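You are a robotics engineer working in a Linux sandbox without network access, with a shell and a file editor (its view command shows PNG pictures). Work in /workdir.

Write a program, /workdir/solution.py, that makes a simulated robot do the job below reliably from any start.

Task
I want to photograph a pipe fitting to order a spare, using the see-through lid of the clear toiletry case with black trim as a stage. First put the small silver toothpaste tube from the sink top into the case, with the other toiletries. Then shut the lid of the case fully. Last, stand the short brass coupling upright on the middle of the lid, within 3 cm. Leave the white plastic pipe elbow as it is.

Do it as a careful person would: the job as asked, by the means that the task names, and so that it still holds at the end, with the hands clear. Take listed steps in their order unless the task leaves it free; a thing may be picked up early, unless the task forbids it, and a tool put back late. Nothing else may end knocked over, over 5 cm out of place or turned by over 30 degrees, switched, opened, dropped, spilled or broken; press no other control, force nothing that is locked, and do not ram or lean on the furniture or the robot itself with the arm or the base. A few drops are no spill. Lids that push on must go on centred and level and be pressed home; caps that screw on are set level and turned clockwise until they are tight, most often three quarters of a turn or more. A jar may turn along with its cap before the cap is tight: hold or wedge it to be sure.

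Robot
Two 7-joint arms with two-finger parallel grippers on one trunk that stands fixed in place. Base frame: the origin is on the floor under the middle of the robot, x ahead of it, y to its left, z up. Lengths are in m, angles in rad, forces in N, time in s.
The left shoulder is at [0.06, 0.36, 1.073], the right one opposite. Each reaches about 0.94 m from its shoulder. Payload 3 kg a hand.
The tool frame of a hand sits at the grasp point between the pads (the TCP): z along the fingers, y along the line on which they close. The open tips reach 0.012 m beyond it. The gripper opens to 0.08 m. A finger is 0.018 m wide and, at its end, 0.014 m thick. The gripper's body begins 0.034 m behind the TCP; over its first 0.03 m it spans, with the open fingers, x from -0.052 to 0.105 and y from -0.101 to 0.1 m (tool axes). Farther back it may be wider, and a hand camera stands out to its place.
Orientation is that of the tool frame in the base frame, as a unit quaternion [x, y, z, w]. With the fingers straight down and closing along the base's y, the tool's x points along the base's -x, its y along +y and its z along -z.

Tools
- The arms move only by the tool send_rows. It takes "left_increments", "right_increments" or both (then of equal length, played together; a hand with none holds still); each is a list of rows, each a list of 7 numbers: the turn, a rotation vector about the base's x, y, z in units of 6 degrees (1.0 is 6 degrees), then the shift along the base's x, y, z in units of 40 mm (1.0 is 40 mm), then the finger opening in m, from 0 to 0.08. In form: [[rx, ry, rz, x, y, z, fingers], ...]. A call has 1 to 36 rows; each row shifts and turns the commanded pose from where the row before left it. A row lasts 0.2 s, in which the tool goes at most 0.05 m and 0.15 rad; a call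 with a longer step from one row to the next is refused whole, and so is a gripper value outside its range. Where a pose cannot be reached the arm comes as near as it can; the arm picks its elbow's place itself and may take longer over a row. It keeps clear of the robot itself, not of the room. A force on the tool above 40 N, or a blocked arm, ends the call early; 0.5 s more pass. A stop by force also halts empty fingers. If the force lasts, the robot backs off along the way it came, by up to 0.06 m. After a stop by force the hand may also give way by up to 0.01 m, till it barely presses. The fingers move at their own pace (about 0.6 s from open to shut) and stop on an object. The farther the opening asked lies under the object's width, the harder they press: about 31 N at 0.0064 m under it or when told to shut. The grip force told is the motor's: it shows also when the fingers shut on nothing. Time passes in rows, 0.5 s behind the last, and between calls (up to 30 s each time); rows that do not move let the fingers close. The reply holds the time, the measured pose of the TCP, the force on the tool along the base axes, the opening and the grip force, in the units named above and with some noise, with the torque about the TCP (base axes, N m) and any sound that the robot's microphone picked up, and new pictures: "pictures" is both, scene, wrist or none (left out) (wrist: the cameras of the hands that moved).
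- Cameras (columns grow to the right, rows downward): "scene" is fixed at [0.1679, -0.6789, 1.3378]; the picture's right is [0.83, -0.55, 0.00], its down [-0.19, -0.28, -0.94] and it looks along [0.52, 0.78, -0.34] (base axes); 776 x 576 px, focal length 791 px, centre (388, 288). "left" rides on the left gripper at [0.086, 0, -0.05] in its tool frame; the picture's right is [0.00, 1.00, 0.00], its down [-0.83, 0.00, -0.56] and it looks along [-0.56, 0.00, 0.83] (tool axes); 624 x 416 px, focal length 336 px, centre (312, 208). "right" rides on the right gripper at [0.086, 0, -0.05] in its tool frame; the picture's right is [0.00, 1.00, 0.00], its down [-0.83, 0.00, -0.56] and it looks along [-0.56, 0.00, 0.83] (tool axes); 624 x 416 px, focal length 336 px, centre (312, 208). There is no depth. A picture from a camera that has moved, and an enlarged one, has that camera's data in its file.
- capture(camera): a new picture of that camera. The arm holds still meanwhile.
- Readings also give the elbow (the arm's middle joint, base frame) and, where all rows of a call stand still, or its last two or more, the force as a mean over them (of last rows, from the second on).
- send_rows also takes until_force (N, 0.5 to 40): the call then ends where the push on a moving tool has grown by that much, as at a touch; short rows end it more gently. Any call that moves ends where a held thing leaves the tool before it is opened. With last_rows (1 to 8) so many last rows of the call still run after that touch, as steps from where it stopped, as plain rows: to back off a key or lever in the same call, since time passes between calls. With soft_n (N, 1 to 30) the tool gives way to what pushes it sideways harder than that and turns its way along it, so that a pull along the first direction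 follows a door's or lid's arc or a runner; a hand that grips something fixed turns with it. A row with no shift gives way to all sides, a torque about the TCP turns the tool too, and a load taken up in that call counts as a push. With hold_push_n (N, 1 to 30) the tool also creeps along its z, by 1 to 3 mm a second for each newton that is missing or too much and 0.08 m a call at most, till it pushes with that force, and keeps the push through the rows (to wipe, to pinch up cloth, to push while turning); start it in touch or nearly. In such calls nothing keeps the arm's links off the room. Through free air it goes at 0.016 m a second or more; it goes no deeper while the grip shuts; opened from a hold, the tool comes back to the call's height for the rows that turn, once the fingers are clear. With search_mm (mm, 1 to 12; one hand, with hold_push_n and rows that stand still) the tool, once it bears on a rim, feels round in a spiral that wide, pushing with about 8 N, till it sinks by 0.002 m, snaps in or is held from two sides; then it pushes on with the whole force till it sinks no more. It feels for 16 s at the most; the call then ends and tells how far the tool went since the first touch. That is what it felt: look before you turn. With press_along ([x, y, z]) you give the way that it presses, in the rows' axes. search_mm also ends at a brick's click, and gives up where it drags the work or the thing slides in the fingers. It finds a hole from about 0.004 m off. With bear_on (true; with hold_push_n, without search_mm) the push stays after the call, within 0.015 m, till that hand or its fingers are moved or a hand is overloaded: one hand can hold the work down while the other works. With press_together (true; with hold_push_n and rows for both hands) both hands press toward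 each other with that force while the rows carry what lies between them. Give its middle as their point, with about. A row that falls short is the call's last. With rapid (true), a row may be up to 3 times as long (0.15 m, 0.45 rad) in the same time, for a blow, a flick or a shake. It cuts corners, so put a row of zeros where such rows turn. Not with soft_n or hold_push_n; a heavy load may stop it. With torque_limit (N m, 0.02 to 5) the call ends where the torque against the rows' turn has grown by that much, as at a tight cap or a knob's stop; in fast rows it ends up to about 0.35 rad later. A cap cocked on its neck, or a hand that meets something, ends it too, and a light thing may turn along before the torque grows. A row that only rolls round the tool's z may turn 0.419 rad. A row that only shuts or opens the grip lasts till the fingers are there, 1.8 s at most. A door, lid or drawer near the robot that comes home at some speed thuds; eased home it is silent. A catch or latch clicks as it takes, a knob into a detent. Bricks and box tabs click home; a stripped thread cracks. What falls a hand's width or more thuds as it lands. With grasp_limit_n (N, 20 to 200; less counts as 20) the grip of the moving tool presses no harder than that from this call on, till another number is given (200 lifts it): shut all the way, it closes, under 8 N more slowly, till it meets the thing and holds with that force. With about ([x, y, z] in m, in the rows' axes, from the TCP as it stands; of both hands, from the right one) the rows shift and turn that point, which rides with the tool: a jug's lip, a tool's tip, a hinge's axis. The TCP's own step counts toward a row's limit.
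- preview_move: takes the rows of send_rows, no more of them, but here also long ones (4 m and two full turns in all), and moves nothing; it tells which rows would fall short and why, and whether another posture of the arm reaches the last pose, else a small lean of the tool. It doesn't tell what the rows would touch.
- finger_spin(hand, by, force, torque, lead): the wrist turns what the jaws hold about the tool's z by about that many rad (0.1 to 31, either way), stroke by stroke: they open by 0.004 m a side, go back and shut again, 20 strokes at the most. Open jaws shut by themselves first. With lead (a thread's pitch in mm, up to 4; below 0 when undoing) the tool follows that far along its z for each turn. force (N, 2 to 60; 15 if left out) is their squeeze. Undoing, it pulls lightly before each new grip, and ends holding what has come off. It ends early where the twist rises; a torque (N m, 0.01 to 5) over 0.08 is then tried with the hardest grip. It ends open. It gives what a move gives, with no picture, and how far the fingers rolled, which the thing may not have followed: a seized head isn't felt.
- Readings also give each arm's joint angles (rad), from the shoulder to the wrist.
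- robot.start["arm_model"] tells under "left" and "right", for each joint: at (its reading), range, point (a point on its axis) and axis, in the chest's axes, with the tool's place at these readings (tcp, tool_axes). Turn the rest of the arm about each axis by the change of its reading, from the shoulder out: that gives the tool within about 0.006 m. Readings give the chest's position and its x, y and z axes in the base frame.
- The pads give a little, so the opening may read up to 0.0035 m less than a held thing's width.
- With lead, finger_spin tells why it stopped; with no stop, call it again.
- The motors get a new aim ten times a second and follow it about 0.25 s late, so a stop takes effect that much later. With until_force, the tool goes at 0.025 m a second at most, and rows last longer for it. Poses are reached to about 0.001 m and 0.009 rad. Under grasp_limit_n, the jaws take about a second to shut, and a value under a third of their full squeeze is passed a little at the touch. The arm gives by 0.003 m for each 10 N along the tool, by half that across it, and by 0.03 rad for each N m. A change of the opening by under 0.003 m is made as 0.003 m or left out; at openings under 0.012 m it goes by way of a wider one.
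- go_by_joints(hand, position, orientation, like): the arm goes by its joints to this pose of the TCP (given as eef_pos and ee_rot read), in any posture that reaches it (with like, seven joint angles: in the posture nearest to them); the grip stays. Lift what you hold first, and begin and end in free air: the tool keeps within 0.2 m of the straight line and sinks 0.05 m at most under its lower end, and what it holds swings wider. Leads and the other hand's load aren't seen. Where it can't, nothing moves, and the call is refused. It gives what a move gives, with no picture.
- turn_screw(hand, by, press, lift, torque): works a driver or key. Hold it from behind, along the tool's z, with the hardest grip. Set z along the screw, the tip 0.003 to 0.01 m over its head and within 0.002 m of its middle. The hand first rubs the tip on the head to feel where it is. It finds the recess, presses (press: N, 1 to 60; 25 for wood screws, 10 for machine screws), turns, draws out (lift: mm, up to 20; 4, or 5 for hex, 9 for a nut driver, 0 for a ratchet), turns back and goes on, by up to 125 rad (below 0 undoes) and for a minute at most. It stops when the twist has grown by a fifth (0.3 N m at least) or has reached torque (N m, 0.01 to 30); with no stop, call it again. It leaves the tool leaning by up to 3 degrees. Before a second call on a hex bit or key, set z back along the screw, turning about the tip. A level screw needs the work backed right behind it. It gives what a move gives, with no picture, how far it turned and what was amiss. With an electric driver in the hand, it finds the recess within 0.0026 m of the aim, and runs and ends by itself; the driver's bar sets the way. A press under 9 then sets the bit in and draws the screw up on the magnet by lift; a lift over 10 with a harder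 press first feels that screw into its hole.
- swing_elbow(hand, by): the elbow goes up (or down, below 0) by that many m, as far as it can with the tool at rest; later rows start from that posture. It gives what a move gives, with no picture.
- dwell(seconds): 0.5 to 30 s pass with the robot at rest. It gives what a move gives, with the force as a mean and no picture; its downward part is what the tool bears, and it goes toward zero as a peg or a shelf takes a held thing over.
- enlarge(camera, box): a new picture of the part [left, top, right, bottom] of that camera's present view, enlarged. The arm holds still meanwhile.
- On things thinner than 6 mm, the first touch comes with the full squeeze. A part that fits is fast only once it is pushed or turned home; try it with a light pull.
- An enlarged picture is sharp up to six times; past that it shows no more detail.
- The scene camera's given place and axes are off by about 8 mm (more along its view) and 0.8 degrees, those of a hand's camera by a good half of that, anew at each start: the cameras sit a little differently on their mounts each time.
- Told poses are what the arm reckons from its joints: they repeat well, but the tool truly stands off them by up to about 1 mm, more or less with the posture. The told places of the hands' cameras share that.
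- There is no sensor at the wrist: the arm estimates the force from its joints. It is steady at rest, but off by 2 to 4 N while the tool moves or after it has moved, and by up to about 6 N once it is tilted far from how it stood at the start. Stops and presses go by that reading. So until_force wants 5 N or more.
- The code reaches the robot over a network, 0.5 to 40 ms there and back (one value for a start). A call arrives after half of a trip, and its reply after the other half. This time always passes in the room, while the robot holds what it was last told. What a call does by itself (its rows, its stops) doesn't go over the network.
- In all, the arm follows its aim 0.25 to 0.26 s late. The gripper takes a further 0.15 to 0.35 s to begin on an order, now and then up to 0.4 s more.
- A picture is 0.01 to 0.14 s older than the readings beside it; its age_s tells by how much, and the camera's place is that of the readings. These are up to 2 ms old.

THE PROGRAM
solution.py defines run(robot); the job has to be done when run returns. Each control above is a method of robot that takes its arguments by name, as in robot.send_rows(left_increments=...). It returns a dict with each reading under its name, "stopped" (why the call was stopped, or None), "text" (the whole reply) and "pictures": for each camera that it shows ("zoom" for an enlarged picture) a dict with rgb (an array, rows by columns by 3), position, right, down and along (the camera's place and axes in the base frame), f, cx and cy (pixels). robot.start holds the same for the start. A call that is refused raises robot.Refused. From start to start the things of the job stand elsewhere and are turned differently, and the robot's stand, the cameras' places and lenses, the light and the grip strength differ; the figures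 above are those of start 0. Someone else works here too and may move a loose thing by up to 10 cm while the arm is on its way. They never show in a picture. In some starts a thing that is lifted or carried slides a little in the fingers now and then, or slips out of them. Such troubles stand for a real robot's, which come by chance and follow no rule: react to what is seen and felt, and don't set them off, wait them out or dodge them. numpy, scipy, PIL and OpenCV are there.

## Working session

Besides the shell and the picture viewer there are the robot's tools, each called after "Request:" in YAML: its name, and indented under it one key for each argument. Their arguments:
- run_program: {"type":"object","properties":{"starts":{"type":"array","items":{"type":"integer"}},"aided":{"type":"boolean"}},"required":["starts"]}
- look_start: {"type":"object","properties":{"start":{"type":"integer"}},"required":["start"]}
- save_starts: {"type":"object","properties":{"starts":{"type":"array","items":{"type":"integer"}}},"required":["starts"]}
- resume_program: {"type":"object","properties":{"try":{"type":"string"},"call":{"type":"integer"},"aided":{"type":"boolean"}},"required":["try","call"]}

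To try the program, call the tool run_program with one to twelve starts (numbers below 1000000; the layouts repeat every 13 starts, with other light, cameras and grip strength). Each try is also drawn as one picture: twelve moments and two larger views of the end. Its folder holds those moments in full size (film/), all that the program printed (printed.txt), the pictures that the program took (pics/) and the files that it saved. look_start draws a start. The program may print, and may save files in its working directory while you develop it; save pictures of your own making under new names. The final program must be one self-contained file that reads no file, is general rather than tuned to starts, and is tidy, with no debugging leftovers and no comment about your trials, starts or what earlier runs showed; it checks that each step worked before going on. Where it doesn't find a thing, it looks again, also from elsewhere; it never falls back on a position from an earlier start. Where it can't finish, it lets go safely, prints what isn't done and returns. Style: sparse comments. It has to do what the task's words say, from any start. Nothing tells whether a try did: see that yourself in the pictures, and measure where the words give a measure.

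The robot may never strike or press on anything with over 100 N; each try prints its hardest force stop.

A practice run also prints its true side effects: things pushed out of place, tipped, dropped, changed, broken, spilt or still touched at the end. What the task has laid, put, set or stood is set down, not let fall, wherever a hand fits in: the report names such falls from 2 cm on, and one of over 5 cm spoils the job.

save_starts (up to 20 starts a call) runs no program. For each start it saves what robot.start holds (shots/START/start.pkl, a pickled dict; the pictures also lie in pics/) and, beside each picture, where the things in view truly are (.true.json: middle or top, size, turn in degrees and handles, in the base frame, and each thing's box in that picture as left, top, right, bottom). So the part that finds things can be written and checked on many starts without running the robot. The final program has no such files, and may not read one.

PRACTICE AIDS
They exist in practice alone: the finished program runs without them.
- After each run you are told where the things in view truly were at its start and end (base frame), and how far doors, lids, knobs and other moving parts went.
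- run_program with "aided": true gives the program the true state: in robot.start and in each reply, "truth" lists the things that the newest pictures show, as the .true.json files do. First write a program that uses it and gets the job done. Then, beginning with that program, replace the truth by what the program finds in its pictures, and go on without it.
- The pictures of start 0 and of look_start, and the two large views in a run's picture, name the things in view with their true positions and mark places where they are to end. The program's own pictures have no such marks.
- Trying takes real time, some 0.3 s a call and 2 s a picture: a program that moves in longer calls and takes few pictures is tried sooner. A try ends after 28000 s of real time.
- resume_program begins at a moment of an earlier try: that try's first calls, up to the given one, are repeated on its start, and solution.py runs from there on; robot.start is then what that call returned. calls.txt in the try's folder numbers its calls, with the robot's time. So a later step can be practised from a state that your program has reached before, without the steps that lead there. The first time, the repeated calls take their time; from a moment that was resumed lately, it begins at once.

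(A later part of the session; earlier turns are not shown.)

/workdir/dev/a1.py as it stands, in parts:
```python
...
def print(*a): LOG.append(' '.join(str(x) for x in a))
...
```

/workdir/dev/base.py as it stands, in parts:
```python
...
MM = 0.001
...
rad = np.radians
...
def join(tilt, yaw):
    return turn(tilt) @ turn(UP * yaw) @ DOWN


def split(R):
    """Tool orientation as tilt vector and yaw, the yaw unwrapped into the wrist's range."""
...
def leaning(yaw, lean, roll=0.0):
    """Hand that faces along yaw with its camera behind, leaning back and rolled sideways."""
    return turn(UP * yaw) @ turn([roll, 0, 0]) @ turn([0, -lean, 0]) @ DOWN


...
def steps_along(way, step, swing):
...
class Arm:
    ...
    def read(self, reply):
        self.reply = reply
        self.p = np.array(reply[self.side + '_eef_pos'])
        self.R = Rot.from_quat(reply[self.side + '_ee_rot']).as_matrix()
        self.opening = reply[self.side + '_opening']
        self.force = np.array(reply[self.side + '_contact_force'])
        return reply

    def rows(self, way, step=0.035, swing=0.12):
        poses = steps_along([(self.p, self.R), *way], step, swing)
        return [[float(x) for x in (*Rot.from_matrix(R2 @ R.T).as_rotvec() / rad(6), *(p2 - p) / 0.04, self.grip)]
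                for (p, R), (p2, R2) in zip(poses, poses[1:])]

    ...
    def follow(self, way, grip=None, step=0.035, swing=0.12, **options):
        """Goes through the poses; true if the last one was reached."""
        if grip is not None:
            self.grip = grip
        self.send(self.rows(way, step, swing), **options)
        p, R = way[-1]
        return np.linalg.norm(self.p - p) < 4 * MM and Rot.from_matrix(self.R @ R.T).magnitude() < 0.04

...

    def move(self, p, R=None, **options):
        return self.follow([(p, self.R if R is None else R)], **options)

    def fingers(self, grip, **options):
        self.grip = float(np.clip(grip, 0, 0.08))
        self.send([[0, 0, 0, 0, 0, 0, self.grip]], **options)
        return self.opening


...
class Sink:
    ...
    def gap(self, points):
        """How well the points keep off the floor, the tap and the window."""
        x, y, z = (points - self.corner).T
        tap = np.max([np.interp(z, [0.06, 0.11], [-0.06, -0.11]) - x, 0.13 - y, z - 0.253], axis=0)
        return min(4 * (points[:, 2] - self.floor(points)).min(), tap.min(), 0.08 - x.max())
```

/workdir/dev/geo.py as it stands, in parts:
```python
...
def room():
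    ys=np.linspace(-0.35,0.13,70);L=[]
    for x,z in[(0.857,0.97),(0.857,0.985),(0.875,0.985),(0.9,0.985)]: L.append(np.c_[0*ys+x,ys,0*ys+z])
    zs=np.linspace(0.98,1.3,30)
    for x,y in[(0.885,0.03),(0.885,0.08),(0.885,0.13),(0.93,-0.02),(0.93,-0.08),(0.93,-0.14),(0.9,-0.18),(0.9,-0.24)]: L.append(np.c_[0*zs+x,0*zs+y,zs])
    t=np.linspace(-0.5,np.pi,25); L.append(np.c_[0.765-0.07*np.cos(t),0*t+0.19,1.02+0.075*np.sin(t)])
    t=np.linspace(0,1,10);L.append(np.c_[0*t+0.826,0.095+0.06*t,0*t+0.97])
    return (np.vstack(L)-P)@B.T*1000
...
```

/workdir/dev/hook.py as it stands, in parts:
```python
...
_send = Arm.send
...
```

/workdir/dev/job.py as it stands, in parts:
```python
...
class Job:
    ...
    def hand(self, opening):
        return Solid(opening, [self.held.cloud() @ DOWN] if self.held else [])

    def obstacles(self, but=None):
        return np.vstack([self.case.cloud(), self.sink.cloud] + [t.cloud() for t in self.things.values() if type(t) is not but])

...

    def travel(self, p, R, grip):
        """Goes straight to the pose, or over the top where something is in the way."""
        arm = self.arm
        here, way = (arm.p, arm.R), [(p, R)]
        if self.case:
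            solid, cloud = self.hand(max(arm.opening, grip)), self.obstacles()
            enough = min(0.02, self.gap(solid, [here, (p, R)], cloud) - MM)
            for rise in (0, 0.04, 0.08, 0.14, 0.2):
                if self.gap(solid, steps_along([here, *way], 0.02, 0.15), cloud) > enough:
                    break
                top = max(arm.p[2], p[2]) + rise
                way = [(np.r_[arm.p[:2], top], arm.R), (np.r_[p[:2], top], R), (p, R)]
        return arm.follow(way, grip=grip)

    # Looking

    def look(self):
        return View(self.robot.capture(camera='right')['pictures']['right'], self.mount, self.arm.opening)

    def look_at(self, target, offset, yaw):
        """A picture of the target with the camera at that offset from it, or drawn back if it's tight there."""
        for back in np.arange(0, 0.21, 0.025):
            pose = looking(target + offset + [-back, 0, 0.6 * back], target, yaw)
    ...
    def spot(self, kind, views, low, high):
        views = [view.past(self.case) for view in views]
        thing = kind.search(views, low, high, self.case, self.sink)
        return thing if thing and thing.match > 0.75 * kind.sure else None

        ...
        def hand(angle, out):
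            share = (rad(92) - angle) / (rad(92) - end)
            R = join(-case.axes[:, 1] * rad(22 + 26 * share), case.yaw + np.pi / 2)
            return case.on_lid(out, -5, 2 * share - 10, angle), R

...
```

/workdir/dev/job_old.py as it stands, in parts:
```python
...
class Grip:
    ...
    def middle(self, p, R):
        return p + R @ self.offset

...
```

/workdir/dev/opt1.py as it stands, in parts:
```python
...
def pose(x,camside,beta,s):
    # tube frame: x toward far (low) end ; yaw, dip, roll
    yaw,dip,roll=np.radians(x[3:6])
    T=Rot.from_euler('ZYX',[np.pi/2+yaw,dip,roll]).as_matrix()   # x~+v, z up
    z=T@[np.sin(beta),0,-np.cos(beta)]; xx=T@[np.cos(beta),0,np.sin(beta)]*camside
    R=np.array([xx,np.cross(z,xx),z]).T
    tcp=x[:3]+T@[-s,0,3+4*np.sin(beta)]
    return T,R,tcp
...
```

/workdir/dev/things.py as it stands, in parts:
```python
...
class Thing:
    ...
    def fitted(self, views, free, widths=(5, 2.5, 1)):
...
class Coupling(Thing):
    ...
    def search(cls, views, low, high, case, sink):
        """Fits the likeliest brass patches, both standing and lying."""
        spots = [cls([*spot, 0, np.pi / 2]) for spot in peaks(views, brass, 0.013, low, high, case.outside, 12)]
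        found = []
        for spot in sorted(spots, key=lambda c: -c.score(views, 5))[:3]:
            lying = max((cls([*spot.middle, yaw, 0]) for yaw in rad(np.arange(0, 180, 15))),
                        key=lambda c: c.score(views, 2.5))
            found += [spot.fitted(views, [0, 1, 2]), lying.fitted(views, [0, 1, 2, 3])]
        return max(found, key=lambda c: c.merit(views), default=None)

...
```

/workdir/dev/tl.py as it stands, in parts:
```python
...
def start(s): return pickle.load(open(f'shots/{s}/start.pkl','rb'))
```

```bash
cd /workdir && cat dev/vis.py && cat dev/hook.py dev/scen.py dev/scenlist.py dev/mk.sh dev/lg.sh
```

```text
def sample(image, pixels, border=cv2.BORDER_REPLICATE):
    grid = np.asarray(pixels, np.float32)
    grid = grid.reshape(-1, grid.shape[-2], 2)
    return cv2.remap(image, grid, None, cv2.INTER_LINEAR, borderMode=border).reshape(pixels.shape[:-1] + image.shape[2:])


def normalised(vectors):
    return vectors / (np.linalg.norm(vectors, axis=-1, keepdims=True) + 1e-12)


def climb(score, start, steps, widths):
    """Maximises score(x, edge width), from wide edges to sharp ones."""
    x = np.array(start, float)
    for width in widths:
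        simplex = np.vstack([np.zeros(len(x)), np.eye(len(x))]) * width
        best = minimize(lambda d: -score(x + d * steps, width), simplex[0], method='Nelder-Mead',
                        options={'initial_simplex': simplex, 'xatol': 0.08 * width, 'fatol': 1, 'maxfev': 300})
        x = x + best.x * steps
    return x, -best.fun


def dark(view):
    grey = view.rgb.astype(np.float32) @ np.float32([0.45, 0.4, 0.15])
    return -np.log(grey + 0.1 * np.percentile(grey, 75))


def dark_lines(view):
    size = np.ones((31, 31), np.uint8)
    lines = np.clip(cv2.morphologyEx(view.map(dark, 1.0), cv2.MORPH_TOPHAT, size), 0, 0.8)
    return lines - cv2.blur(lines, (41, 41))


class View:
    """A hand camera's picture; mount corrects the camera's told place (shift and turn in its own axes)."""

    def __init__(self, picture, mount, opening):
        self.opening = opening
        self.rgb = np.asarray(picture['rgb'])
        self.f, self.centre = picture['f'], np.array([picture['cx'], picture['cy']]) - 0.5
        told = np.array([picture['right'], picture['down'], picture['along']]).T
        self.told = np.array(picture['position']), Rot.from_matrix(told).as_matrix()
        self.maps, self.widths, self.cover = {}, {}, None
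        self.remount(mount)

    def remount(self, mount):
        self.mount = mount
        self.eye = self.told[0] + self.told[1] @ mount[:3]
        self.axes = self.told[1] @ turn(mount[3:])

    def depth(self, points):
        return (points - self.eye) @ self.axes[:, 2]

    def pixels(self, points):
        local = (points - self.eye) @ self.axes
        return local[..., :2] / np.maximum(local[..., 2:], 0.01) * self.f + self.centre

    def rays(self, pixels):
        flat = (np.asarray(pixels, float) - self.centre) / self.f
        rays = np.concatenate([flat, np.ones_like(flat[..., :1])], -1) @ self.axes.T
        return rays / np.linalg.norm(rays, axis=-1, keepdims=True)

    def free(self):
        """1 where the picture shows the room, 0 on the hand's own fingers."""
        if 'free' not in self.maps:
            R = self.told[1] @ CAM_AXES.T
            hidden = np.zeros(self.rgb.shape[:2], np.uint8)
            for finger in hand_parts(self.opening)[-2:]:
                outline = self.pixels(self.told[0] + (finger - CAM_AT) @ R.T)
                cv2.fillConvexPoly(hidden, cv2.convexHull(outline.astype(np.int32)), 1)
            self.maps['free'] = 1 - cv2.dilate(hidden, np.ones((21, 21), np.uint8)).astype(np.float32)
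        return self.maps['free']

    def map(self, kind, blur=0.0):
        if (kind, blur) not in self.maps:
            self.maps[kind, blur] = cv2.GaussianBlur(self.map(kind), (0, 0), blur) if blur else kind(self)
        return self.maps[kind, blur]

    def past(self, case):
        """The same view, blind to whatever shows in or through the case."""
        view = copy.copy(self)
        view.cover = self.free().copy()
        points = case.cloud(0)
        points = points[self.depth(points) > 0.02]
        if len(points):
            cv2.fillConvexPoly(view.cover, cv2.convexHull(self.pixels(points).astype(np.int32)), 0)
        return view

    def from_hand(self):
        """The same view in the hand's frame, with nothing masked."""
        view = copy.copy(self)
        view.told, view.cover = (DOWN @ CAM_AT, DOWN @ CAM_AXES), np.ones(self.rgb.shape[:2], np.float32)
        view.remount(self.mount)
        return view

    def sees(self, pixels):
        return sample(self.free() if self.cover is None else self.cover, pixels, cv2.BORDER_CONSTANT)

    def contrast(self, kind, edge, outward, width):
        """How much more of the kind lies just inside each edge point than just outside it, from -1 to 1."""
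        image = self.map(kind, 0.6 * width)
        step = sample(image, edge - outward * width) - sample(image, edge + outward * width)
        return step / np.sqrt(step ** 2 + 0.25)

    def features(self):
        if 'features' not in self.maps:
            grey = cv2.cvtColor(self.rgb, cv2.COLOR_RGB2GRAY)
            mask = np.full(grey.shape, 255, np.uint8)
            mask[int(0.7 * len(mask)):] = 0
            keys, words = cv2.SIFT_create(1500, contrastThreshold=0.015).detectAndCompute(grey, mask)
            self.maps['features'] = np.array([k.pt for k in keys]) - 0.25, words
        return self.maps['features']


def tip_edges(opening):
    """Points on the outline of the black fingertips, each with a point just outside it, in the camera's axes."""
    edges = [((8.8, 9.4, 8), (8.8, 9.4, -4.7), (0, 1, 0)), ((6.3, 8, -6.2), (-4.2, 8, -6.2), (0, 1, 0)),
             ((7.8, 2, 10.2), (7.8, 7.4, 10.2), (0, 0, 1))]
    points = np.hstack([[np.linspace(a, b, 6), np.linspace(a, b, 6) + out] for a, b, out in edges]) * MM
    points[..., 1] += opening / 2
    return np.hstack([points, points * [1, -1, 1]]) @ CAM_AXES


def shared_features(views):
    pairs = []
    for i, a in enumerate(views):
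        for b in views[:i]:
            (pa, wa), (pb, wb) = a.features(), b.features()
            if np.linalg.norm(a.eye - b.eye) < 0.03 or min(len(pa), len(pb)) < 2:
                continue
            good = [m for m, n in cv2.BFMatcher().knnMatch(wa, wb, k=2) if m.distance < 0.8 * n.distance]
            if good:
                pairs.append((a, b, pa[[m.queryIdx for m in good]], pb[[m.trainIdx for m in good]]))
    return pairs


def calibrate(views):
    """The camera's mount error: its shift from where the fingertips show, its turn from features seen twice."""
    told, pairs = -CAM_AT @ CAM_AXES, shared_features(views)
    tips, image = tip_edges(np.mean([v.opening for v in views])), np.mean([v.map(dark) for v in views], 0)

    def tip_match(tcp, width):
        local = tips @ turn(spin) + np.reshape(tcp, (-1, 1, 1, 3))
        edge, outside = np.moveaxis(local[..., :2] / local[..., 2:] * views[0].f + views[0].centre, 1, 0)
        outward, smooth = normalised(outside - edge) * width, cv2.GaussianBlur(image, (0, 0), 0.5 * width)
        return np.clip(sample(smooth, edge - outward) - sample(smooth, edge + outward), -1, 1).mean(-1)

    def misses(spin):
        for view in views:
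            view.remount(np.r_[told - turn(spin) @ tcp, spin])
        out = [spin / 0.03]
        for a, b, pa, pb in pairs:
            ra, rb, base = a.rays(pa), b.rays(pb), unit(b.eye - a.eye)
            na, nb = np.cross(base, ra), np.cross(base, rb)
            out.append((na * rb).sum(1) / np.sqrt((na ** 2 + nb ** 2).sum(1)) * a.f)
        return np.concatenate(out)

    spin = np.zeros(3)
    places = told + np.array(corners(*[np.linspace(-0.021, 0.021, 29)] * 3))
    tcp = places[tip_match(places, 5).argmax()]
    for scale in (6, 3, 1, 0.4):
        tcp, _ = climb(lambda x, width: tip_match(x, width)[0], tcp, np.full(3, 0.0003), [np.clip(scale, 1.3, 3)])
        spin = least_squares(misses, spin, loss='cauchy', f_scale=scale, x_scale=0.005).x
    misses(spin)
    return np.r_[told - turn(spin) @ tcp, spin]


def polyline(points, n):
    points = np.array(points, float)
    run = np.r_[0, np.cumsum(np.linalg.norm(np.diff(points, axis=0), axis=1))]
    return np.array([np.interp(np.linspace(0, run[-1], n), run, c) for c in points.T]).T


def arch(half, n):
    return polyline([(a, -v, h) for a, v, h in half[:0:-1]] + half, n)


def trim_model():
    """The black trim as rows of: point, tangent, half width across a flat strap, rod radius, on the lid."""
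    post = [(34, 90.5, -2), (36.5, 93.5, -12), (38.3, 96.5, -25), (39.7, 98.5, -40), (40.5, 99.5, -55),
            (40.5, 99.3, -70), (39, 97, -85)]
    rail = [(0, 22), (40, 22), (60, 21), (70, 19), (78, 15), (84, 10), (90, 1)]
    handle = [(81, 0, -9), (80, 20, -8), (78, 35, -5), (75.5, 50, 0), (73, 62, 6)]
    pieces = [(polyline([(side * u - 33.5, end * v, z) for u, v, z in post], 14), 0, 2.7, 0)
              for side in (1, -1) for end in (1, -1)]
    pieces += [(polyline([(-33.3, end * 96.5, -4), (-33.3, end * 99.5, -45)], 7), 10, 0.5, 0) for end in (1, -1)]
    pieces += [(arch([(a, v, h) for v, h in rail], 32), flat, rod, 1)
               for a, flat, rod in ((-0.5, 0, 2.7), (68, 0, 2.7), (33.7, 10, 0.5))]
    pieces.append((arch(handle, 20), 0, 5, 1))
    return np.vstack([np.c_[line, normalised(np.gradient(line, axis=0)), np.tile(rest, (len(line), 1))]
                      for line, *rest in pieces])


TRIM = trim_model()


def trim_of(case):
    def place(points):
        return np.where(TRIM[:, 8:] > 0, case.on_lid(*points.T), case.at(*points.T))

    middle = place(TRIM[:, :3])
    return middle, place(TRIM[:, :3] + TRIM[:, 3:6]), place(TRIM[:, :3] + TRIM[:, 6:7] * [1, 0, 0]) - middle


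def trim_match(case, views, width):
    """Contrast along both edges of the trim, summed for each model point, and how often each was in view."""
    middle, ahead, across = trim_of(case)
    match = seen = 0
    for view in views:
        at, onward, one, other = view.pixels(np.array([middle, ahead, middle + across, middle - across]))
        normal = normalised(onward - at) @ [[0, 1], [-1, 0]]
        rod = TRIM[:, 7] * MM * view.f / np.maximum(view.depth(middle), 0.03)
        half = (abs(((one - other) * normal).sum(1)) / 2 + rod)[:, None]
        at = (one + other) / 2
        edges = np.array([at + normal * half, at - normal * half])
        weight = view.sees(at)
        match = match + view.contrast(dark, edges, np.array([normal, -normal]), width).mean(0) * weight
        seen = seen + weight
    return match, seen


def fit_case(case, views, widths=(5, 2.5, 1.2)):
    def score(x, width):
        return trim_match(Case(x[:3], x[3], x[4]), views, width)[0].sum()

    x, _ = climb(score, [*case.hinge, case.yaw, case.angle], np.array([MM, MM, MM, 0.012, 0.015]), widths)
    case = Case(x[:3], x[3], x[4])
    match, seen = trim_match(case, views, 1.5)
    case.match = match.sum() / max(seen.sum(), 0.6 * len(TRIM))
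    return case


def search_case(views, angle):
    """Slides the trim model through the space in front of the robot and fits the likeliest places."""
    cell, low, size = 0.005, np.array([0.3, -0.4, 0.7]), np.array([140, 170, 90])
    grid = low + cell * np.moveaxis(np.indices(size, dtype=np.float32), 0, -1)
    volume = np.zeros(size, np.float32)
    for view in views:
        pixels = view.pixels(grid)
        volume += sample(view.map(dark_lines, 2.0), pixels) * view.sees(pixels)
    found = []
    for yaw in rad(np.arange(-48, 49, 4)):
        cells = np.round(trim_of(Case(np.zeros(3), yaw, angle))[0][::2] / cell).astype(int)
        first = cells.min(0)
        n = size - (cells.max(0) - first)
        total = sum(volume[i:i + n[0], j:j + n[1], k:k + n[2]] for i, j, k in cells - first)
        best = np.unravel_index(total.argmax(), total.shape)
        found.append((total[best], Case(low + cell * (best - first), yaw, angle)))
    found.sort(key=lambda f: -f[0])
    return max((fit_case(case, views) for _, case in found[:3]), key=lambda case: case.match)


import pickle, sys, time, traceback
np.set_printoptions(suppress=True)
_LOG, _DATA, _TRUE, _SEEN = [], [], {}, {}
_NAMES = ['travel toothpaste', 'brass coupling', 'clear toiletry case', 'clear toiletry case lid']
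def _where():
    f = sys._getframe(2); names = []
    while f:
        if f.f_code.co_name in Job.__dict__ and f.f_code.co_name not in ('look', 'travel', 'look_at', 'look_twice', 'carry'): names.append(f.f_code.co_name)
        f = f.f_back
    return '<'.join(names[:2])
def _truth(r):
    out = []
    for t in r.get('truth', []):
        _TRUE[t['name']] = t
        if t['name'] in _NAMES:
            d = [t[k] for k in ('centre', 'yaw', 'tilt', 'now', 'pivot') if k in t and not (k == 'centre' and 'pivot' in t)]
            if _SEEN.get(t['name']) != d: out.append(t['name'].split()[-1] + ' ' + ' '.join(map(str, d)))
            _SEEN[t['name']] = d
    return ' | '.join(out)
_send = Arm.send
def _s(self, rows, **kw):
    r = _send(self, rows, **kw)
    extra = [x[:100] for x in self.text.split('\n') if x and not x.startswith(('left', 'right', 'chest', 'clock'))]
    t, y = split(self.R); hand = ''
    if _J and _J[0].held is not None and _TRUE:
        tt = _truth(r); n = _NAMES[isinstance(_J[0].held, Coupling)]
        A = self.R @ DOWN @ _J[0].held.axes; k = 0 if n == _NAMES[1] else 2
        hand = 'INHAND %s exp %.0f %.0f' % (((DOWN @ self.R.T @ (np.array(_TRUE[n]['centre']) - self.p) - _J[0].held.middle) * 1000).round(), np.degrees(heading(A[:, 0])), np.degrees(np.arccos(np.clip(A[2, k], -1, 1)))) + ' ' + tt
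    else: hand = _truth(r)
    _LOG.append('%5.1f %-24s %s t%.0f y%.0f F%s op %s %s %s' % (r['clock'], _where(), self.p.round(4), np.degrees(np.linalg.norm(t)), np.degrees(y), self.force.round(), self.opening, hand, ' '.join(extra)))
    return r
Arm.send = _s
def _look(self):
    r = self.robot.capture(camera='right'); tt = _truth(r)
    _DATA.append((_where(), r['pictures']['right'], self.arm.p, self.arm.R, self.arm.opening, list(_TRUE.values())))
    _LOG.append('      pic %d %s' % (len(_DATA) - 1, tt))
    return View(r['pictures']['right'], self.mount, self.arm.opening)
Job.look = _look
def _state(j):
    out = []
    if j.case:
        c = j.case; s = 'case %s %.1f %.1f m%.2f' % (c.hinge.round(4), np.degrees(c.yaw), np.degrees(c.angle), getattr(c, 'match', 0))
        l = _TRUE.get(_NAMES[3])
        if l: s += ' ERR %s %.1f' % (((c.hinge - l['pivot']) * 1000).round(1), np.degrees(c.angle) - l['now'])
        out.append(s)
    for k, t in j.things.items():
        s = '%s %s %s m%.2f' % (k.__name__, t.middle.round(4), np.degrees(t.pose[3:]).round(), t.match)
        l = _TRUE.get(_NAMES[k is Coupling])
        if l: s += ' ERR %s' % ((t.middle - l['centre']) * 1000).round(1)
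        out.append(s)
    if j.held: out.append('held %s m%.2f' % ((j.held.middle * 1000).round(1), j.held.match))
    return '; '.join(out)
def _wrap(name):
    f = getattr(Job, name)
    def g(self, *a, **k):
        r = f(self, *a, **k); new = [x for x in _state(self).split('; ') if _SEEN.get(x[:4]) != x]
        for x in new: _SEEN[x[:4]] = x
        _LOG.append('      %s -> %s: %s' % (name, r if isinstance(r, (bool, np.bool_, float, str)) else '', '; '.join(new))); return r
    setattr(Job, name, g)
for _n in ('find_case', 'find', 'still_there', 'survey', 'tube_is_in', 'coupling_on_lid', 'has_slid', 'case_unmoved', 'close_on'):
    if hasattr(Job, _n): _wrap(_n)
_reaches = Arm.reaches
def _r(self, way):
    ok = _reaches(self, way)
    if not ok: _LOG.append('      unreachable %s' % way[-1][0].round(3))
    return ok
Arm.reaches = _r
_J = []
_init = Job.__init__
def _i(self, robot): _init(self, robot); _J.append(self); _LOG.append(_truth(robot.start))
Job.__init__ = _i
_run = run
def run(robot):
    try: _run(robot)
    finally:
        pickle.dump(_DATA, open('data.pkl', 'wb')); pickle.dump(_J[0].mount, open('mount.pkl', 'wb')); open('log.txt', 'w').write('\n'.join(_LOG) + '\n')


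_SCEN = {}
def _scen():
    c = _TRUE0.get(_NAMES[0], {}).get('centre')
    return next((v for k, v in _SCEN.items() if c and abs(k[0] - c[0]) + abs(k[1] - c[1]) < 0.003), None)
_TRUE0, _DONE = {}, []
_sv = Job.survey
def _survey(self):
    _TRUE0.update(_TRUE); _sv(self)
    for k, t in _TRUE.items(): _TRUE0.setdefault(k, t)
    _LOG.append('SCENARIO %s' % (_scen(),))
Job.survey = _survey
_cy = Job.carry
def _carry(self, way, **k):
    s = _scen()
    if isinstance(s, tuple) and not _DONE and type(self.held).__name__ == s[0]:
        poses = steps_along([(self.arm.p, self.arm.R), *way], 0.005, 0.1)
        hit = [i for i, (p, R) in enumerate(poses) if s[1](self.case.local(p))]
        if hit:
            _DONE.append(1); self.arm.follow([w for w in poses[1:hit[0] + 1:3]] + [poses[hit[0]]], step=0.025)
            if len(s) > 2: s[2](self.arm)
            self.arm.fingers(0.035); self.arm.fingers(0); way = [(self.arm.p, self.arm.R)]
    return _cy(self, way, **k)
Job.carry = _carry
_SCEN.update({(0.596, -0.009): ('Tube', lambda l: l[2] > 30, lambda a: a.move(a.p + [0, 0.1, 0])),
  (0.553, 0.001): ('Coupling', lambda l: l[2] > -70, lambda a: a.move(a.p + [-0.06, 0.07, 0])),
  (0.549, -0.033): ('Coupling', lambda l: l[2] > -84 and l[0] > -160, lambda a: a.move(a.p + [-0.05, -0.02, -0.005], leaning(0.9, rad(-35))))})
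cd /workdir; cat dev/base.py dev/vis.py dev/things.py dev/job.py > solution.py
[ "$1" = final ] || cat dev/hook.py >> solution.py
[ "$1" = scen ] && cat dev/scen.py dev/scenlist.py >> solution.py
python3 -c "import solution"; rm -rf __pycache__
cut -c1-${3:-230} /workdir/runs/$1/log.txt | grep -v '^      pic [0-9]* $' | grep -v 'case_views\|look_over' | awk "NR>${2:-0}"
```

```bash
cd /workdir && ls runs | tail -8 && sh dev/lg.sh 019_start4 0 200 | sed -n 20,110p
```

```text
017_start8
018_start0
018_start2
018_start3
018_start4
019_start2
019_start3
019_start4
 45.4 bring<pack_tube          [0.5151 0.066  0.9891] t15 y24 F[ 2.  1. -0.] op 0.0 INHAND [  22.  149. -251.] exp -157 0  
 46.0 bring<pack_tube          [0.5151 0.066  0.9891] t15 y24 F[ 2.  1. -0.] op 0.0 INHAND [  22.  149. -251.] exp -157 0  
 47.0 bring<pack_tube          [0.5159 0.0655 1.0389] t15 y23 F[ 2.  2. -4.] op 0.0  
      find_case -> : case [0.7453 0.0278 0.9576] 11.9 92.2 m0.55 ERR [ 0.3 -1.2  0.6] -0.1
      tube_is_in -> False: 
      find -> True: Tube [0.5846 0.2605 0.759 ] [263.  -8.] m0.30 ERR [-6.4  0.5 12. ]
 64.3 close_on<pick            [0.516  0.2319 1.0911] t17 y63 F[ 2.  3. -2.] op 0.0678  
      close_on -> missed: 
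      find -> True: Tube [0.5839 0.2603 0.7596] [264.  -8.] m0.29 ERR [-7.1  0.3 12.6]
 75.9 close_on<pick            [0.537  0.2591 0.9482] t8 y3 F[2. 1. 0.] op 0.0678  
      close_on -> missed: 
      find -> True: Tube [0.5863 0.2606 0.7559] [262.  -5.] m0.30 ERR [-4.7  0.6  8.9]
      unreachable [0.59  0.285 0.764]
 86.8 close_on<pick            [0.5132 0.2265 1.0153] t17 y63 F[-1.  2. -1.] op 0.0678  
      close_on -> missed: 
      find -> True: Tube [0.5864 0.2609 0.7552] [261.  -3.] m0.30 ERR [-4.6  0.9  8.2]
      unreachable [0.59  0.286 0.763]
      unreachable [0.586 0.261 0.765]
      unreachable [0.593 0.305 0.764]
      unreachable [0.586 0.261 0.761]
      unreachable [0.59  0.286 0.766]
      unreachable [0.586 0.261 0.761]
      unreachable [0.59  0.286 0.763]
      unreachable [0.593 0.305 0.767]
 98.7 close_on<pick            [0.5559 0.2715 0.856 ] t20 y38 F[ 2.  1. -0.] op 0.0678  
      still_there -> True: Tube [0.5837 0.2619 0.7552] [263.  -3.] m0.23 ERR [-7.3  1.9  8.2]
101.8 close_on<pick            [0.5692 0.2655 0.7969] t20 y38 F[ 2.  0. -0.] op 0.0678  
      still_there -> True: Tube [0.5797 0.2623 0.7552] [266.  -3.] m0.22 ERR [-11.3   2.3   8.2]
104.0 close_on<pick            [0.5798 0.2627 0.7616] t20 y38 F[ 3.  3. -1.] op 0.0678  
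105.8 close_on<pick            [0.5793 0.2627 0.7623] t20 y38 F[-1.  0.  1.] op 0.0 toothpaste [0.6, 0.26, 0.739] -135.0 1 
107.0 close_on<pick            [0.5795 0.2626 0.7611] t20 y38 F[ 2.  0. -2.] op 0.0678 toothpaste [0.602, 0.257, 0.739] -133.0 1 
108.8 close_on<pick            [0.5467 0.2715 0.8547] t20 y38 F[ 2.  0. -2.] op 0.0678  
      close_on -> missed: Tube [0.5797 0.2623 0.7552] [266.  -3.] m0.22 ERR [-22.3   5.3  16.2]
      find -> True: Tube [0.6064 0.2558 0.7274] [225.   7.] m0.27 ERR [  4.4  -1.2 -11.6]
121.7 close_on<pick            [0.5425 0.2533 0.9692] t7 y6 F[ 3.  2. -0.] op 0.0531  
      close_on -> missed: 
      find -> True: Tube [0.6044 0.2583 0.7364] [228.  -0.] m0.31 ERR [ 2.4  1.3 -2.6]
135.2 close_on<pick            [0.544  0.2524 0.7656] t8 y3 F[3. 0. 2.] op 0.0678  stops so far: 1, the hardest at 44 N stopped in row 7 (right hand): the force on the tool passed its limit at 44 N (t
      close_on -> missed: 
      find -> True: Tube [0.604  0.2579 0.7364] [228.  -1.] m0.33 ERR [ 2.   0.9 -2.6]
      unreachable [0.634 0.291 0.747]
146.0 close_on<pick            [0.5154 0.2315 1.0265] t17 y64 F[ 2.  0. -1.] op 0.0451  stops so far: 1, the hardest at 44 Nclock: 146.0 stops so far: 1, the hardest at 44 N
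      close_on -> missed: 
      find -> True: Tube [0.6057 0.2588 0.7318] [228.  -1.] m0.33 ERR [ 3.7  1.8 -7.2]
154.9 stand_clear              [0.4597 0.227  1.0439] t20 y62 F[ 2.  2. -0.] op 0.08  stops so far: 1, the hardest at 44 N
```

```bash
cd /workdir && grep -n "" runs/019_start4/calls.txt | sed -n 40,110p | cut -c1-260
```

```text
40:40 50.9 s capture
41:41 52.5 s send_rows
42:42 52.5 s capture
43:43 55.5 s send_rows
44:44 55.5 s capture
45:45 58.5 s send_rows
46:46 58.5 s capture
47:47 61.1 s send_rows
48:48 61.1 s capture
49:49 62.6 s preview_move
50:50 64.3 s send_rows
51:51 65.5 s send_rows
52:52 65.5 s capture
53:53 67.0 s send_rows
54:54 67.0 s capture
55:55 69.7 s send_rows
56:56 69.7 s capture
57:57 72.3 s send_rows
58:58 72.3 s capture
59:59 74.0 s preview_move
60:60 75.2 s send_rows
61:61 75.9 s send_rows
62:62 77.1 s send_rows
63:63 77.1 s capture
64:64 77.9 s send_rows
65:65 77.9 s capture
66:66 79.8 s send_rows
67:67 79.8 s capture
68:68 82.3 s send_rows
69:69 82.3 s capture
70:70 83.9 s preview_move
71:71 83.9 s preview_move
72:72 85.5 s send_rows
73:73 86.8 s send_rows
74:74 88.3 s send_rows
75:75 88.3 s capture
76:76 90.1 s send_rows
77:77 90.1 s capture
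78:78 92.6 s send_rows
79:79 92.6 s capture
80:80 95.1 s send_rows
81:81 95.1 s capture
82:82 96.8 s preview_move
83:83 96.8 s preview_move
84:84 96.8 s preview_move
85:85 96.8 s preview_move
86:86 96.8 s preview_move
87:87 96.8 s preview_move
88:88 96.8 s preview_move
89:89 96.8 s preview_move
90:90 96.8 s preview_move
91:91 98.7 s send_rows
92:92 98.7 s capture
93:93 101.8 s send_rows
94:94 101.8 s capture
95:95 104.0 s send_rows
96:96 105.8 s send_rows
97:97 107.0 s send_rows
98:98 108.8 s send_rows
99:99 112.1 s send_rows
100:100 112.1 s capture
101:101 113.8 s send_rows
102:102 113.8 s capture
103:103 116.5 s send_rows
104:104 116.5 s capture
105:105 119.0 s send_rows
106:106 119.0 s capture
107:107 120.5 s preview_move
108:108 121.7 s send_rows
109:109 123.0 s send_rows
110:110 123.0 s capture
```

```bash
cd /workdir && cp solution.py /tmp/sol_scen.py && cat dev/base.py > solution.py && cat >> solution.py <<'EOF'


def run(robot):
    arm = Arm(robot, 'right')
    print(robot.start['text'][:1500])
    for yaw in (38, 0, 100, 180):
        R = leaning(rad(yaw), rad(-15))
        way = [(np.array([0.556, 0.27, 0.86]), R)]
        print(yaw, robot.preview_move(right_increments=arm.rows(way)))
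    way = [(np.array([0.556, 0.27, 0.86]), leaning(rad(3), rad(8)))]
    arm.follow(way)
    print(arm.text)
EOF
sed -n 1,12p runs/019_start4/calls.txt
```

```text
1 2.1 s send_rows
2 4.0 s send_rows
3 4.0 s capture
4 7.0 s send_rows
5 7.0 s capture
6 10.2 s send_rows
7 10.2 s capture
8 12.5 s send_rows
9 12.5 s capture
10 14.3 s send_rows
11 14.3 s capture
12 17.2 s send_rows
```

Request:
resume_program:
  try: "019_start4"
  call: 48

```text
start 4: the program ran to its end; ended at 64 s after 5 calls; force stops 0; side effects: none; picture: runs/020_start4/film.png
truly, at the start (base frame, m): travel toothpaste middle [0.596, -0.009, 0.855], turned -156.0 degrees; clear toiletry case middle [0.716, 0.002, 0.907], turned -78.0 degrees; clear toiletry case lid middle [0.756, 0.033, 0.993], turned to 92.3 degrees (shut 0.0, open 95.0); brass coupling middle [0.425, -0.038, 0.861], turned -24.0 degrees; soap dispenser pump middle [0.756, 0.462, 1.002], slid to -0.0 (shut 0.0, open 0.014); sink hot tap middle [0.782, 0.315, 0.927], turned to 0.0 degrees (shut 0.0, open 80.0); sink cold tap middle [0.782, 0.197, 0.927], turned to 0.0 degrees (shut 0.0, open 80.0); pop-up rod middle [0.808, 0.256, 0.926], slid to -0.0 (shut 0.0, open 0.03); soap dispenser middle [0.764, 0.457, 0.919], turned -125.0 degrees; oval sponge middle [0.773, 0.381, 0.877]; bathroom window middle [0.906, -0.183, 1.246], slid to 0.0 (shut 0.0, open 0.46); small hairbrush middle [0.688, 0.008, 0.899], turned -79.0 degrees; palm brush middle [0.762, 0.529, 0.902], turned -90.0 degrees; toothbrush case middle [0.721, 0.026, 0.889], turned -73.0 degrees; travel spray middle [0.69, 0.017, 0.876], turned -72.0 degrees; plastic pipe elbow middle [0.541, 0.515, 0.855], turned -90.0 degrees
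truly, at the end (base frame, m): travel toothpaste middle [0.591, 0.26, 0.747], turned -101.0 degrees; clear toiletry case middle [0.716, 0.002, 0.907], turned -78.0 degrees; clear toiletry case lid middle [0.756, 0.033, 0.993], turned to 92.3 degrees (shut 0.0, open 95.0); brass coupling middle [0.425, -0.038, 0.861], turned -24.0 degrees; pop-up stopper middle [0.595, 0.25, 0.733], slid to 0.0005 (shut 0.0, open 0.012); sink hot tap middle [0.782, 0.315, 0.927], turned to 0.0 degrees (shut 0.0, open 80.0); plastic pipe elbow middle [0.541, 0.515, 0.855], turned -90.0 degrees; oval sponge middle [0.773, 0.381, 0.877]; sink cold tap middle [0.782, 0.197, 0.927], turned to 0.0 degrees (shut 0.0, open 80.0); pop-up rod middle [0.808, 0.256, 0.928], slid to 0.0011 (shut 0.0, open 0.03); small hairbrush middle [0.688, 0.008, 0.899], turned -79.0 degrees; soap dispenser middle [0.764, 0.457, 0.919], turned -125.0 degrees; travel spray middle [0.69, 0.017, 0.876], turned -72.0 degrees; toothbrush case middle [0.721, 0.026, 0.889], turned -73.0 degrees; soap dispenser pump middle [0.756, 0.462, 1.002], slid to -0.0 (shut 0.0, open 0.014); palm brush middle [0.762, 0.529, 0.902], turned -90.0 degrees
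truly, parts that move: clear toiletry case lid turns from 0 (shut) to 95 (open) degrees: 92.3 at the start, 92.3 to 92.3 on the way, 92.3 at the end; soap dispenser pump slides from 0 (shut) to 14 (open) mm: -0 at the start, -0 to -0 on the way, -0 at the end; sink hot tap turns from 0 (shut) to 80 (open) degrees: 0 at the start, 0 to 0 on the way, 0 at the end; sink cold tap turns from 0 (shut) to 80 (open) degrees: 0 at the start, 0 to 0 on the way, 0 at the end; pop-up rod slides from 0 (shut) to 30 (open) mm: -0 at the start, -0 to 1.1 on the way, 1.1 at the end; bathroom window slides from 0 (shut) to 460 (open) mm: 0 at the start, 0 to 0 on the way, 0 at the end; pop-up stopper slides from 0 (shut) to 12 (open) mm: 0 at the start, 0 to 0.5 on the way, 0.5 at the end
taken
38 {'stopped': None, 'text': 'right hand would fall short: row 3, 4, 5 (row 3: the arm is stretched; short by 0.023 m and 0.105 rad; no clear posture reaches the last pose from here; it does with the tool turned by [0.314, -0.419, 0.0] rad about the base axes)', 'right hand would fall short': 'row 3, 4, 5 (row 3: the arm is stretched; short by 0.023 m and 0.105 rad; no clear posture reaches the last pose from here; it does with the tool turned by [0.314, -0.419, 0.0] rad about the base axes)', 'pictures': {}}
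0 {'stopped': None, 'text': 'right hand would fall short: row 7, 8, 9, 10, 11 (row 7: the arm is stretched; short by 0.01 m and 0.105 rad; no clear posture reaches the last pose from here; it does with the tool turned by [0.349, -0.367, -0.087] rad about the base axes)', 'right hand would fall short': 'row 7, 8, 9, 10, 11 (row 7: the arm is stretched; short by 0.01 m and 0.105 rad; no clear posture reaches the last pose from here; it does with the tool turned by [0.349, -0.367, -0.087] rad about the base axes)', 'pictures': {}}
100 {'stopped': None, 'text': 'right hand would fall short: row 4, 5, 6 (row 4: the arm is stretched; short by 0.018 m and 0.105 rad; no clear posture reaches the last pose from here; it does with the tool turned by [0.419, -0.297, 0.105] rad about the base axes)', 'right hand would fall short': 'row 4, 5, 6 (row 4: the arm is stretched; short by 0.018 m and 0.105 rad; no clear posture reaches the last pose from here; it does with the tool turned by [0.419, -0.297, 0.105] rad about the base axes)', 'pictures': {}}
180 {'stopped': None, 'text': 'every row is in reach', 'every row is in reach': '', 'pictures': {}}
clock: 63.6
left_eef_pos: [0.4002, 0.3801, 1.3195]
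left_ee_rot: [0.0, 1.0, 0.0, 0.0]
left_contact_force: [-0.7, 0.5, 0.2]
left_ft_torque: [0.02, 0.07, 0.06]
left_opening: 0.08
left_gripper_force: 0.1
left_joint angles: [-0.003, -0.606, -0.035, 2.004, -0.019, 1.742, -0.035]
left_elbow: [-0.0521, 0.3618, 1.3801]
right_eef_pos: [0.5558, 0.2701, 0.8607]
right_ee_rot: [-0.024, 0.997, 0.002, 0.071]
right_contact_force: [3.4, 1.6, -0.9]
right_ft_torque: [-0.15, 0.31, -0.03]
right_opening: 0.08
right_gripper_force: 0.1
right_joint angles: [0.852, 1.058, 0.129, 0.984, -0.258, 1.026, 0.99]
right_elbow: [0.2599, -0.116, 1.1569]
right joints allow a turn about the tool's z of: [1.222, -4.712]
chest position: [0.0001, 0.0001, 1.0728]
chest axes: [[1.0, 0.0, 0.0], [0.0, 1.0, -0.0001], [0.0, 0.0001, 1.0]]
```

View /workdir/start0/pics/000_scene.png

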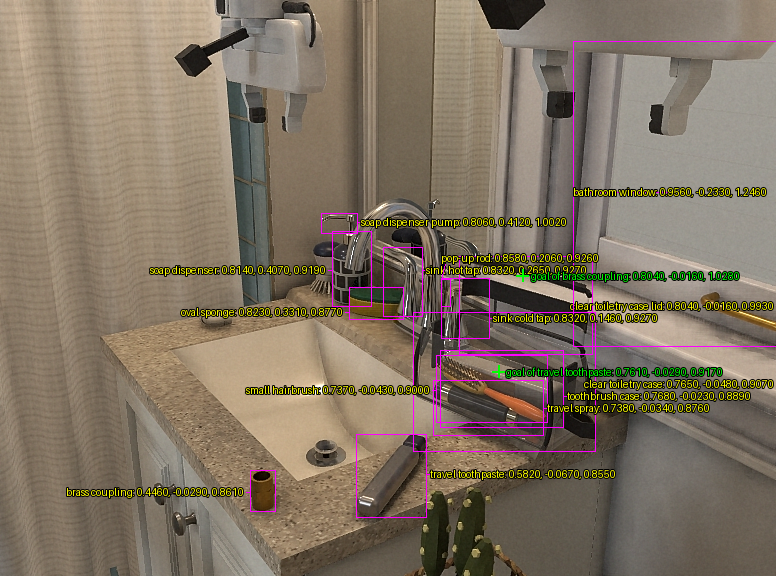

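```bash
cd /workdir && python3 - <<'EOF'
import re
p='dev/base.py'; s=open(p).read()
a=s.index("    def rows(self, way, step=0.035"); b=s.index("    def move(self, p, R=None")
s=s[:a]+'''    def rows(self, poses):
        return {self.side + '_increments': [
            [float(x) for x in (*Rot.from_matrix(R2 @ R.T).as_rotvec() / rad(6), *(p2 - p) / 0.04, self.grip)]
            for (p, R), (p2, R2) in zip([(self.p, self.R), *poses], poses)]}

    def send(self, poses, **options):
        self.read(self.robot.send_rows(**self.rows(poses), **options))
        self.text += self.reply['text']
        p, R = poses[-1]
        return np.linalg.norm(self.p - p) < 4 * MM and Rot.from_matrix(self.R @ R.T).magnitude() < 0.04

    def follow(self, way, grip=None, step=0.035, swing=0.12, **options):
        """Goes through the poses; true if the last one was reached."""
        self.grip, self.text = self.grip if grip is None else grip, ''
        poses = steps_along([(self.p, self.R), *way], step, swing)[1:]
        while True:
            arrived, poses = self.send(poses[:36], **options), poses[36:]
            if not poses or not arrived or self.reply['stopped']:
                return arrived and not poses

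    def reaches(self, way):
        poses = steps_along([(self.p, self.R), *way], 0.1, 0.4)[1:]
        return self.side + ' hand would fall short' not in self.robot.preview_move(**self.rows(poses[:36]))

'''+s[b:]
s=s.replace('''        self.grip = float(np.clip(grip, 0, 0.08))
        self.send([[0, 0, 0, 0, 0, 0, self.grip]], **options)
''','''        self.move(self.p, grip=np.clip(grip, 0, 0.08), **options)
''')
open(p,'w').write(s)

p='dev/job.py'; s=open(p).read()
a=s.index("    def travel(self, p, R, grip):"); b=s.index("    # Looking")
s=s[:a]+'''    def clear_ways(self, p, R, grip):
        """The straight way to the pose, then higher and nearer ones, as far as they keep off the room."""
        arm = self.arm
        here, ways = (arm.p, arm.R), [[(p, R)]]
        solid, cloud = self.hand(max(arm.opening, grip)), self.obstacles()
        enough = min(0.02, self.gap(solid, [here, (p, R)], cloud) - MM)
        for rise, back in product((0, 0.04, 0.08, 0.14, 0.2), (0, 0.08)):
            top = max(arm.p[2], p[2]) + rise
            ways.append([(np.r_[q[0] - back, q[1], top], Q) for q, Q in (here, (p, R))] + [(p, R)])
        for way in ways:
            if way is ways[-1] or self.gap(solid, steps_along([here, *way], 0.02, 0.15), cloud) > enough:
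                yield way

    def travel(self, p, R, grip):
        way = [(p, R)]
        if self.case:
            way = next(filter(self.arm.reaches, self.clear_ways(p, R, grip)), None) or next(self.clear_ways(p, R, grip))
        return self.arm.follow(way, grip=grip)

'''+s[b:]
open(p,'w').write(s)

p='dev/things.py'; s=open(p).read()
s=s.replace('''            found += [spot.fitted(views, [0, 1, 2]), lying.fitted(views, [0, 1, 2, 3])]
''','''            for coupling, height, free in ((spot, 0.017, [0, 1]), (lying, 0.011, [0, 1, 3])):
                coupling = coupling.fitted(views, free + [2])
                if abs(sink.counter + height - coupling.middle[2]) < 0.006:
                    coupling = cls([*coupling.middle[:2], sink.counter + height, *coupling.pose[3:]])
                    coupling = coupling.fitted(views, free, (1.5, 1))
                found.append(coupling)
''')
open(p,'w').write(s)

p='dev/hook.py'; s=open(p).read()
s=s.replace('''    r = _send(self, rows, **kw)
    extra = [x[:100] for x in self.text.split('\\n') if x and not x.startswith(('left', 'right', 'chest', 'clock'))]''','''    ok = _send(self, rows, **kw); r = self.reply
    extra = [x[:110] for x in r['text'].split('\\n') if x and not x.startswith(('left_', 'right_', 'right joints', 'left joints', 'chest', 'clock', 'stops so far'))]''')
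s=s.replace('''self.opening, hand, ' '.join(extra)))
    return r''','''self.opening, hand, ' '.join(extra)))
    return ok''')
s=s.replace("('look', 'travel', 'look_at', 'look_twice', 'carry')","('look', 'travel', 'look_at', 'look_twice', 'carry', 'clear_ways')")
open(p,'w').write(s)
EOF
cat dev/t20.py; sed -n 1,60p dev/env.py
```

```text
exec(open('dev/env.py').read())
import os
rng=np.random.default_rng(0)
for run in sorted(os.listdir('runs')):
    if run<'014' or not os.path.exists(f'runs/{run}/data.pkl'): continue
    try: V=views(run)
    except Exception: continue
    out=[]
    for v in V:
        if v.tag.startswith('still_there') and v.T['travel toothpaste']['centre'][2]<0.9:
            t=ttube(v); p=v.past(tcase(v)); f=t.fitted([p],[0,1,3],(2.5,1)); worst=0
            for k in range(6):
                a=rng.uniform(0,6.3) if k>1 else t.yaw+k*np.pi; m=Tube(t.pose+np.r_[level(a)*rng.uniform(0.02,0.08),0,0]); g=m.fitted([p],[0,1,3],(2.5,1))
                if g.distance(m)<0.007: worst=max(worst,g.match)
            out.append('%.2f/%.0f/%.2f'%(f.match,f.distance(t)*1000,worst))
    print(run,' '.join(out))
import sys,time,glob;sys.path.insert(0,'dev')
exec(open('dev/base.py').read()+open('dev/vis.py').read()+open('dev/things.py').read())
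from ds import *;import tl
np.set_printoptions(precision=1,suppress=True,linewidth=200)
MOUNT=pickle.load(open('dev/mounts2.pkl','rb'))
def views(run):
    if run not in MOUNT: MOUNT[run]=pickle.load(open(f'runs/{run}/mount.pkl','rb'))
    D=load(run); out=[]; T={}
    for tag,pic,p,R,op,tr in D:
        v=View(pic,MOUNT[run],op); T=dict(T); T.update({t['name']:t for t in tr}); v.T=T; v.seen={t['name'] for t in tr}; v.tag,v.p,v.R,v.op=tag,p,R,op; v.run=run; out.append(v)
    return out
RUNS=[f'012_start{s}' if s else '011_start0' for s in range(13)]
def tcase(v):
    l=v.T['clear toiletry case lid']; return Case(l['pivot'],(heading(l['axis'])-np.pi/2+rad(v.T['clear toiletry case']['yaw']+90))/2,rad(l['now']))

def cerr(c,t): return np.r_[t.local(c.hinge),np.degrees([c.yaw-t.yaw,c.angle-t.angle])]
def sview(s,m): return View(tl.start(s)['pictures']['right'],m,0.08)
def ttube(v): t=v.T['travel toothpaste']; return Tube([*t['centre'],rad(t['yaw']),0])
def tcoup(v): t=v.T['brass coupling']; return Coupling([*t['centre'],0,np.pi/2])
def terr(a,t): return np.r_[(a.middle-t.middle)@turn(UP*t.yaw)*1000,(np.degrees(a.yaw-t.yaw)+180)%360-180,np.degrees(a.pitch)]
def outside(case):
    def f(P):
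        l=case.local(P); return ~((abs(l[...,0]+33)<42)&(abs(l[...,1])<100)&(l[...,2]>-100))
    return f
def draw(v,things,crop=None):
    I=np.ascontiguousarray(v.rgb)
    I=I.copy()
    for t in things:
        for shape in [t.shape]+([t.cap,t.face] if isinstance(t,Tube) else [t.bore]):
            r=cv2.convexHull(v.pixels(t.middle+shape@t.axes.T).astype(np.float32))
            cv2.polylines(I,[np.round(r*8).astype(np.int32)],True,(0,255,0),1,cv2.LINE_AA,3)
    return im(I,v.tag)

def zoom(v,things,c,r,size=400):
    u,w=v.pixels(np.array(c)).round().astype(int); I=cv2.copyMakeBorder(v.rgb,900,900,900,900,0)[w+900-r:w+900+r,u+900-r:u+900+r]
    S=size/(2*r); I=cv2.resize(np.clip(I*1.4,0,255).astype(np.uint8),(size,size),interpolation=cv2.INTER_CUBIC)
    for t,col in zip(things,[(0,255,0),(255,0,0)]):
        for shape in [t.shape]+([t.cap,t.face] if isinstance(t,Tube) else [t.bore]):
            p=(v.pixels(t.middle+shape@t.axes.T)-[u-r,w-r]+0.5)*S-0.5
            cv2.polylines(I,[np.round(cv2.convexHull(p.astype(np.float32))*8).astype(np.int32)],True,col,1,cv2.LINE_AA,3)
    return Image.fromarray(I)
```

```bash
cd /workdir && sed -i 's/\[float(x) for x in (\*Rot.from_matrix/[round(float(x), 6) for x in (*Rot.from_matrix/' dev/base.py && sh dev/mk.sh && timeout 500 python3 dev/t20.py
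```

```text
014_start3 0.55/2/0.00 0.57/4/0.12 0.55/2/0.17 0.50/4/0.01
015_start14 0.50/1/0.08 0.37/1/0.08
015_start21 0.53/1/0.07 0.41/1/0.00
015_start8 0.43/6/0.02 0.25/2/0.00
016_start11 0.58/2/0.14 0.23/7/0.14 0.54/1/0.00 0.36/2/0.00 0.57/2/0.00 0.36/2/0.19
016_start3 0.55/1/0.09 0.57/1/0.08
016_start8 
017_start4 0.34/1/0.00 0.28/5/0.00
017_start5 0.39/5/0.22 0.55/1/0.22 0.52/2/0.22
017_start6 0.50/1/0.09 0.46/4/0.13
017_start7 0.51/1/0.21 0.31/4/0.00 0.30/6/0.00 0.33/3/0.00
017_start8 0.48/3/0.00 0.32/4/0.00
018_start0 0.50/2/0.00 0.30/8/0.00 0.50/5/0.23 0.32/8/0.19
018_start2 0.57/2/0.02 0.41/2/0.00
018_start3 0.54/1/0.08 0.58/1/0.00 0.56/1/0.02 0.44/1/0.00
018_start4 0.35/1/0.02 0.30/4/0.03 0.32/1/0.15 0.21/1/0.00 0.48/1/0.09 0.36/0/0.00
019_start2 0.56/2/0.00 0.43/1/0.00
019_start3 0.54/0/0.08 0.57/1/0.00 0.52/2/0.00 0.57/2/0.00
019_start4 0.33/1/0.10 0.16/2/0.00 0.32/3/0.00 0.29/5/0.05
```

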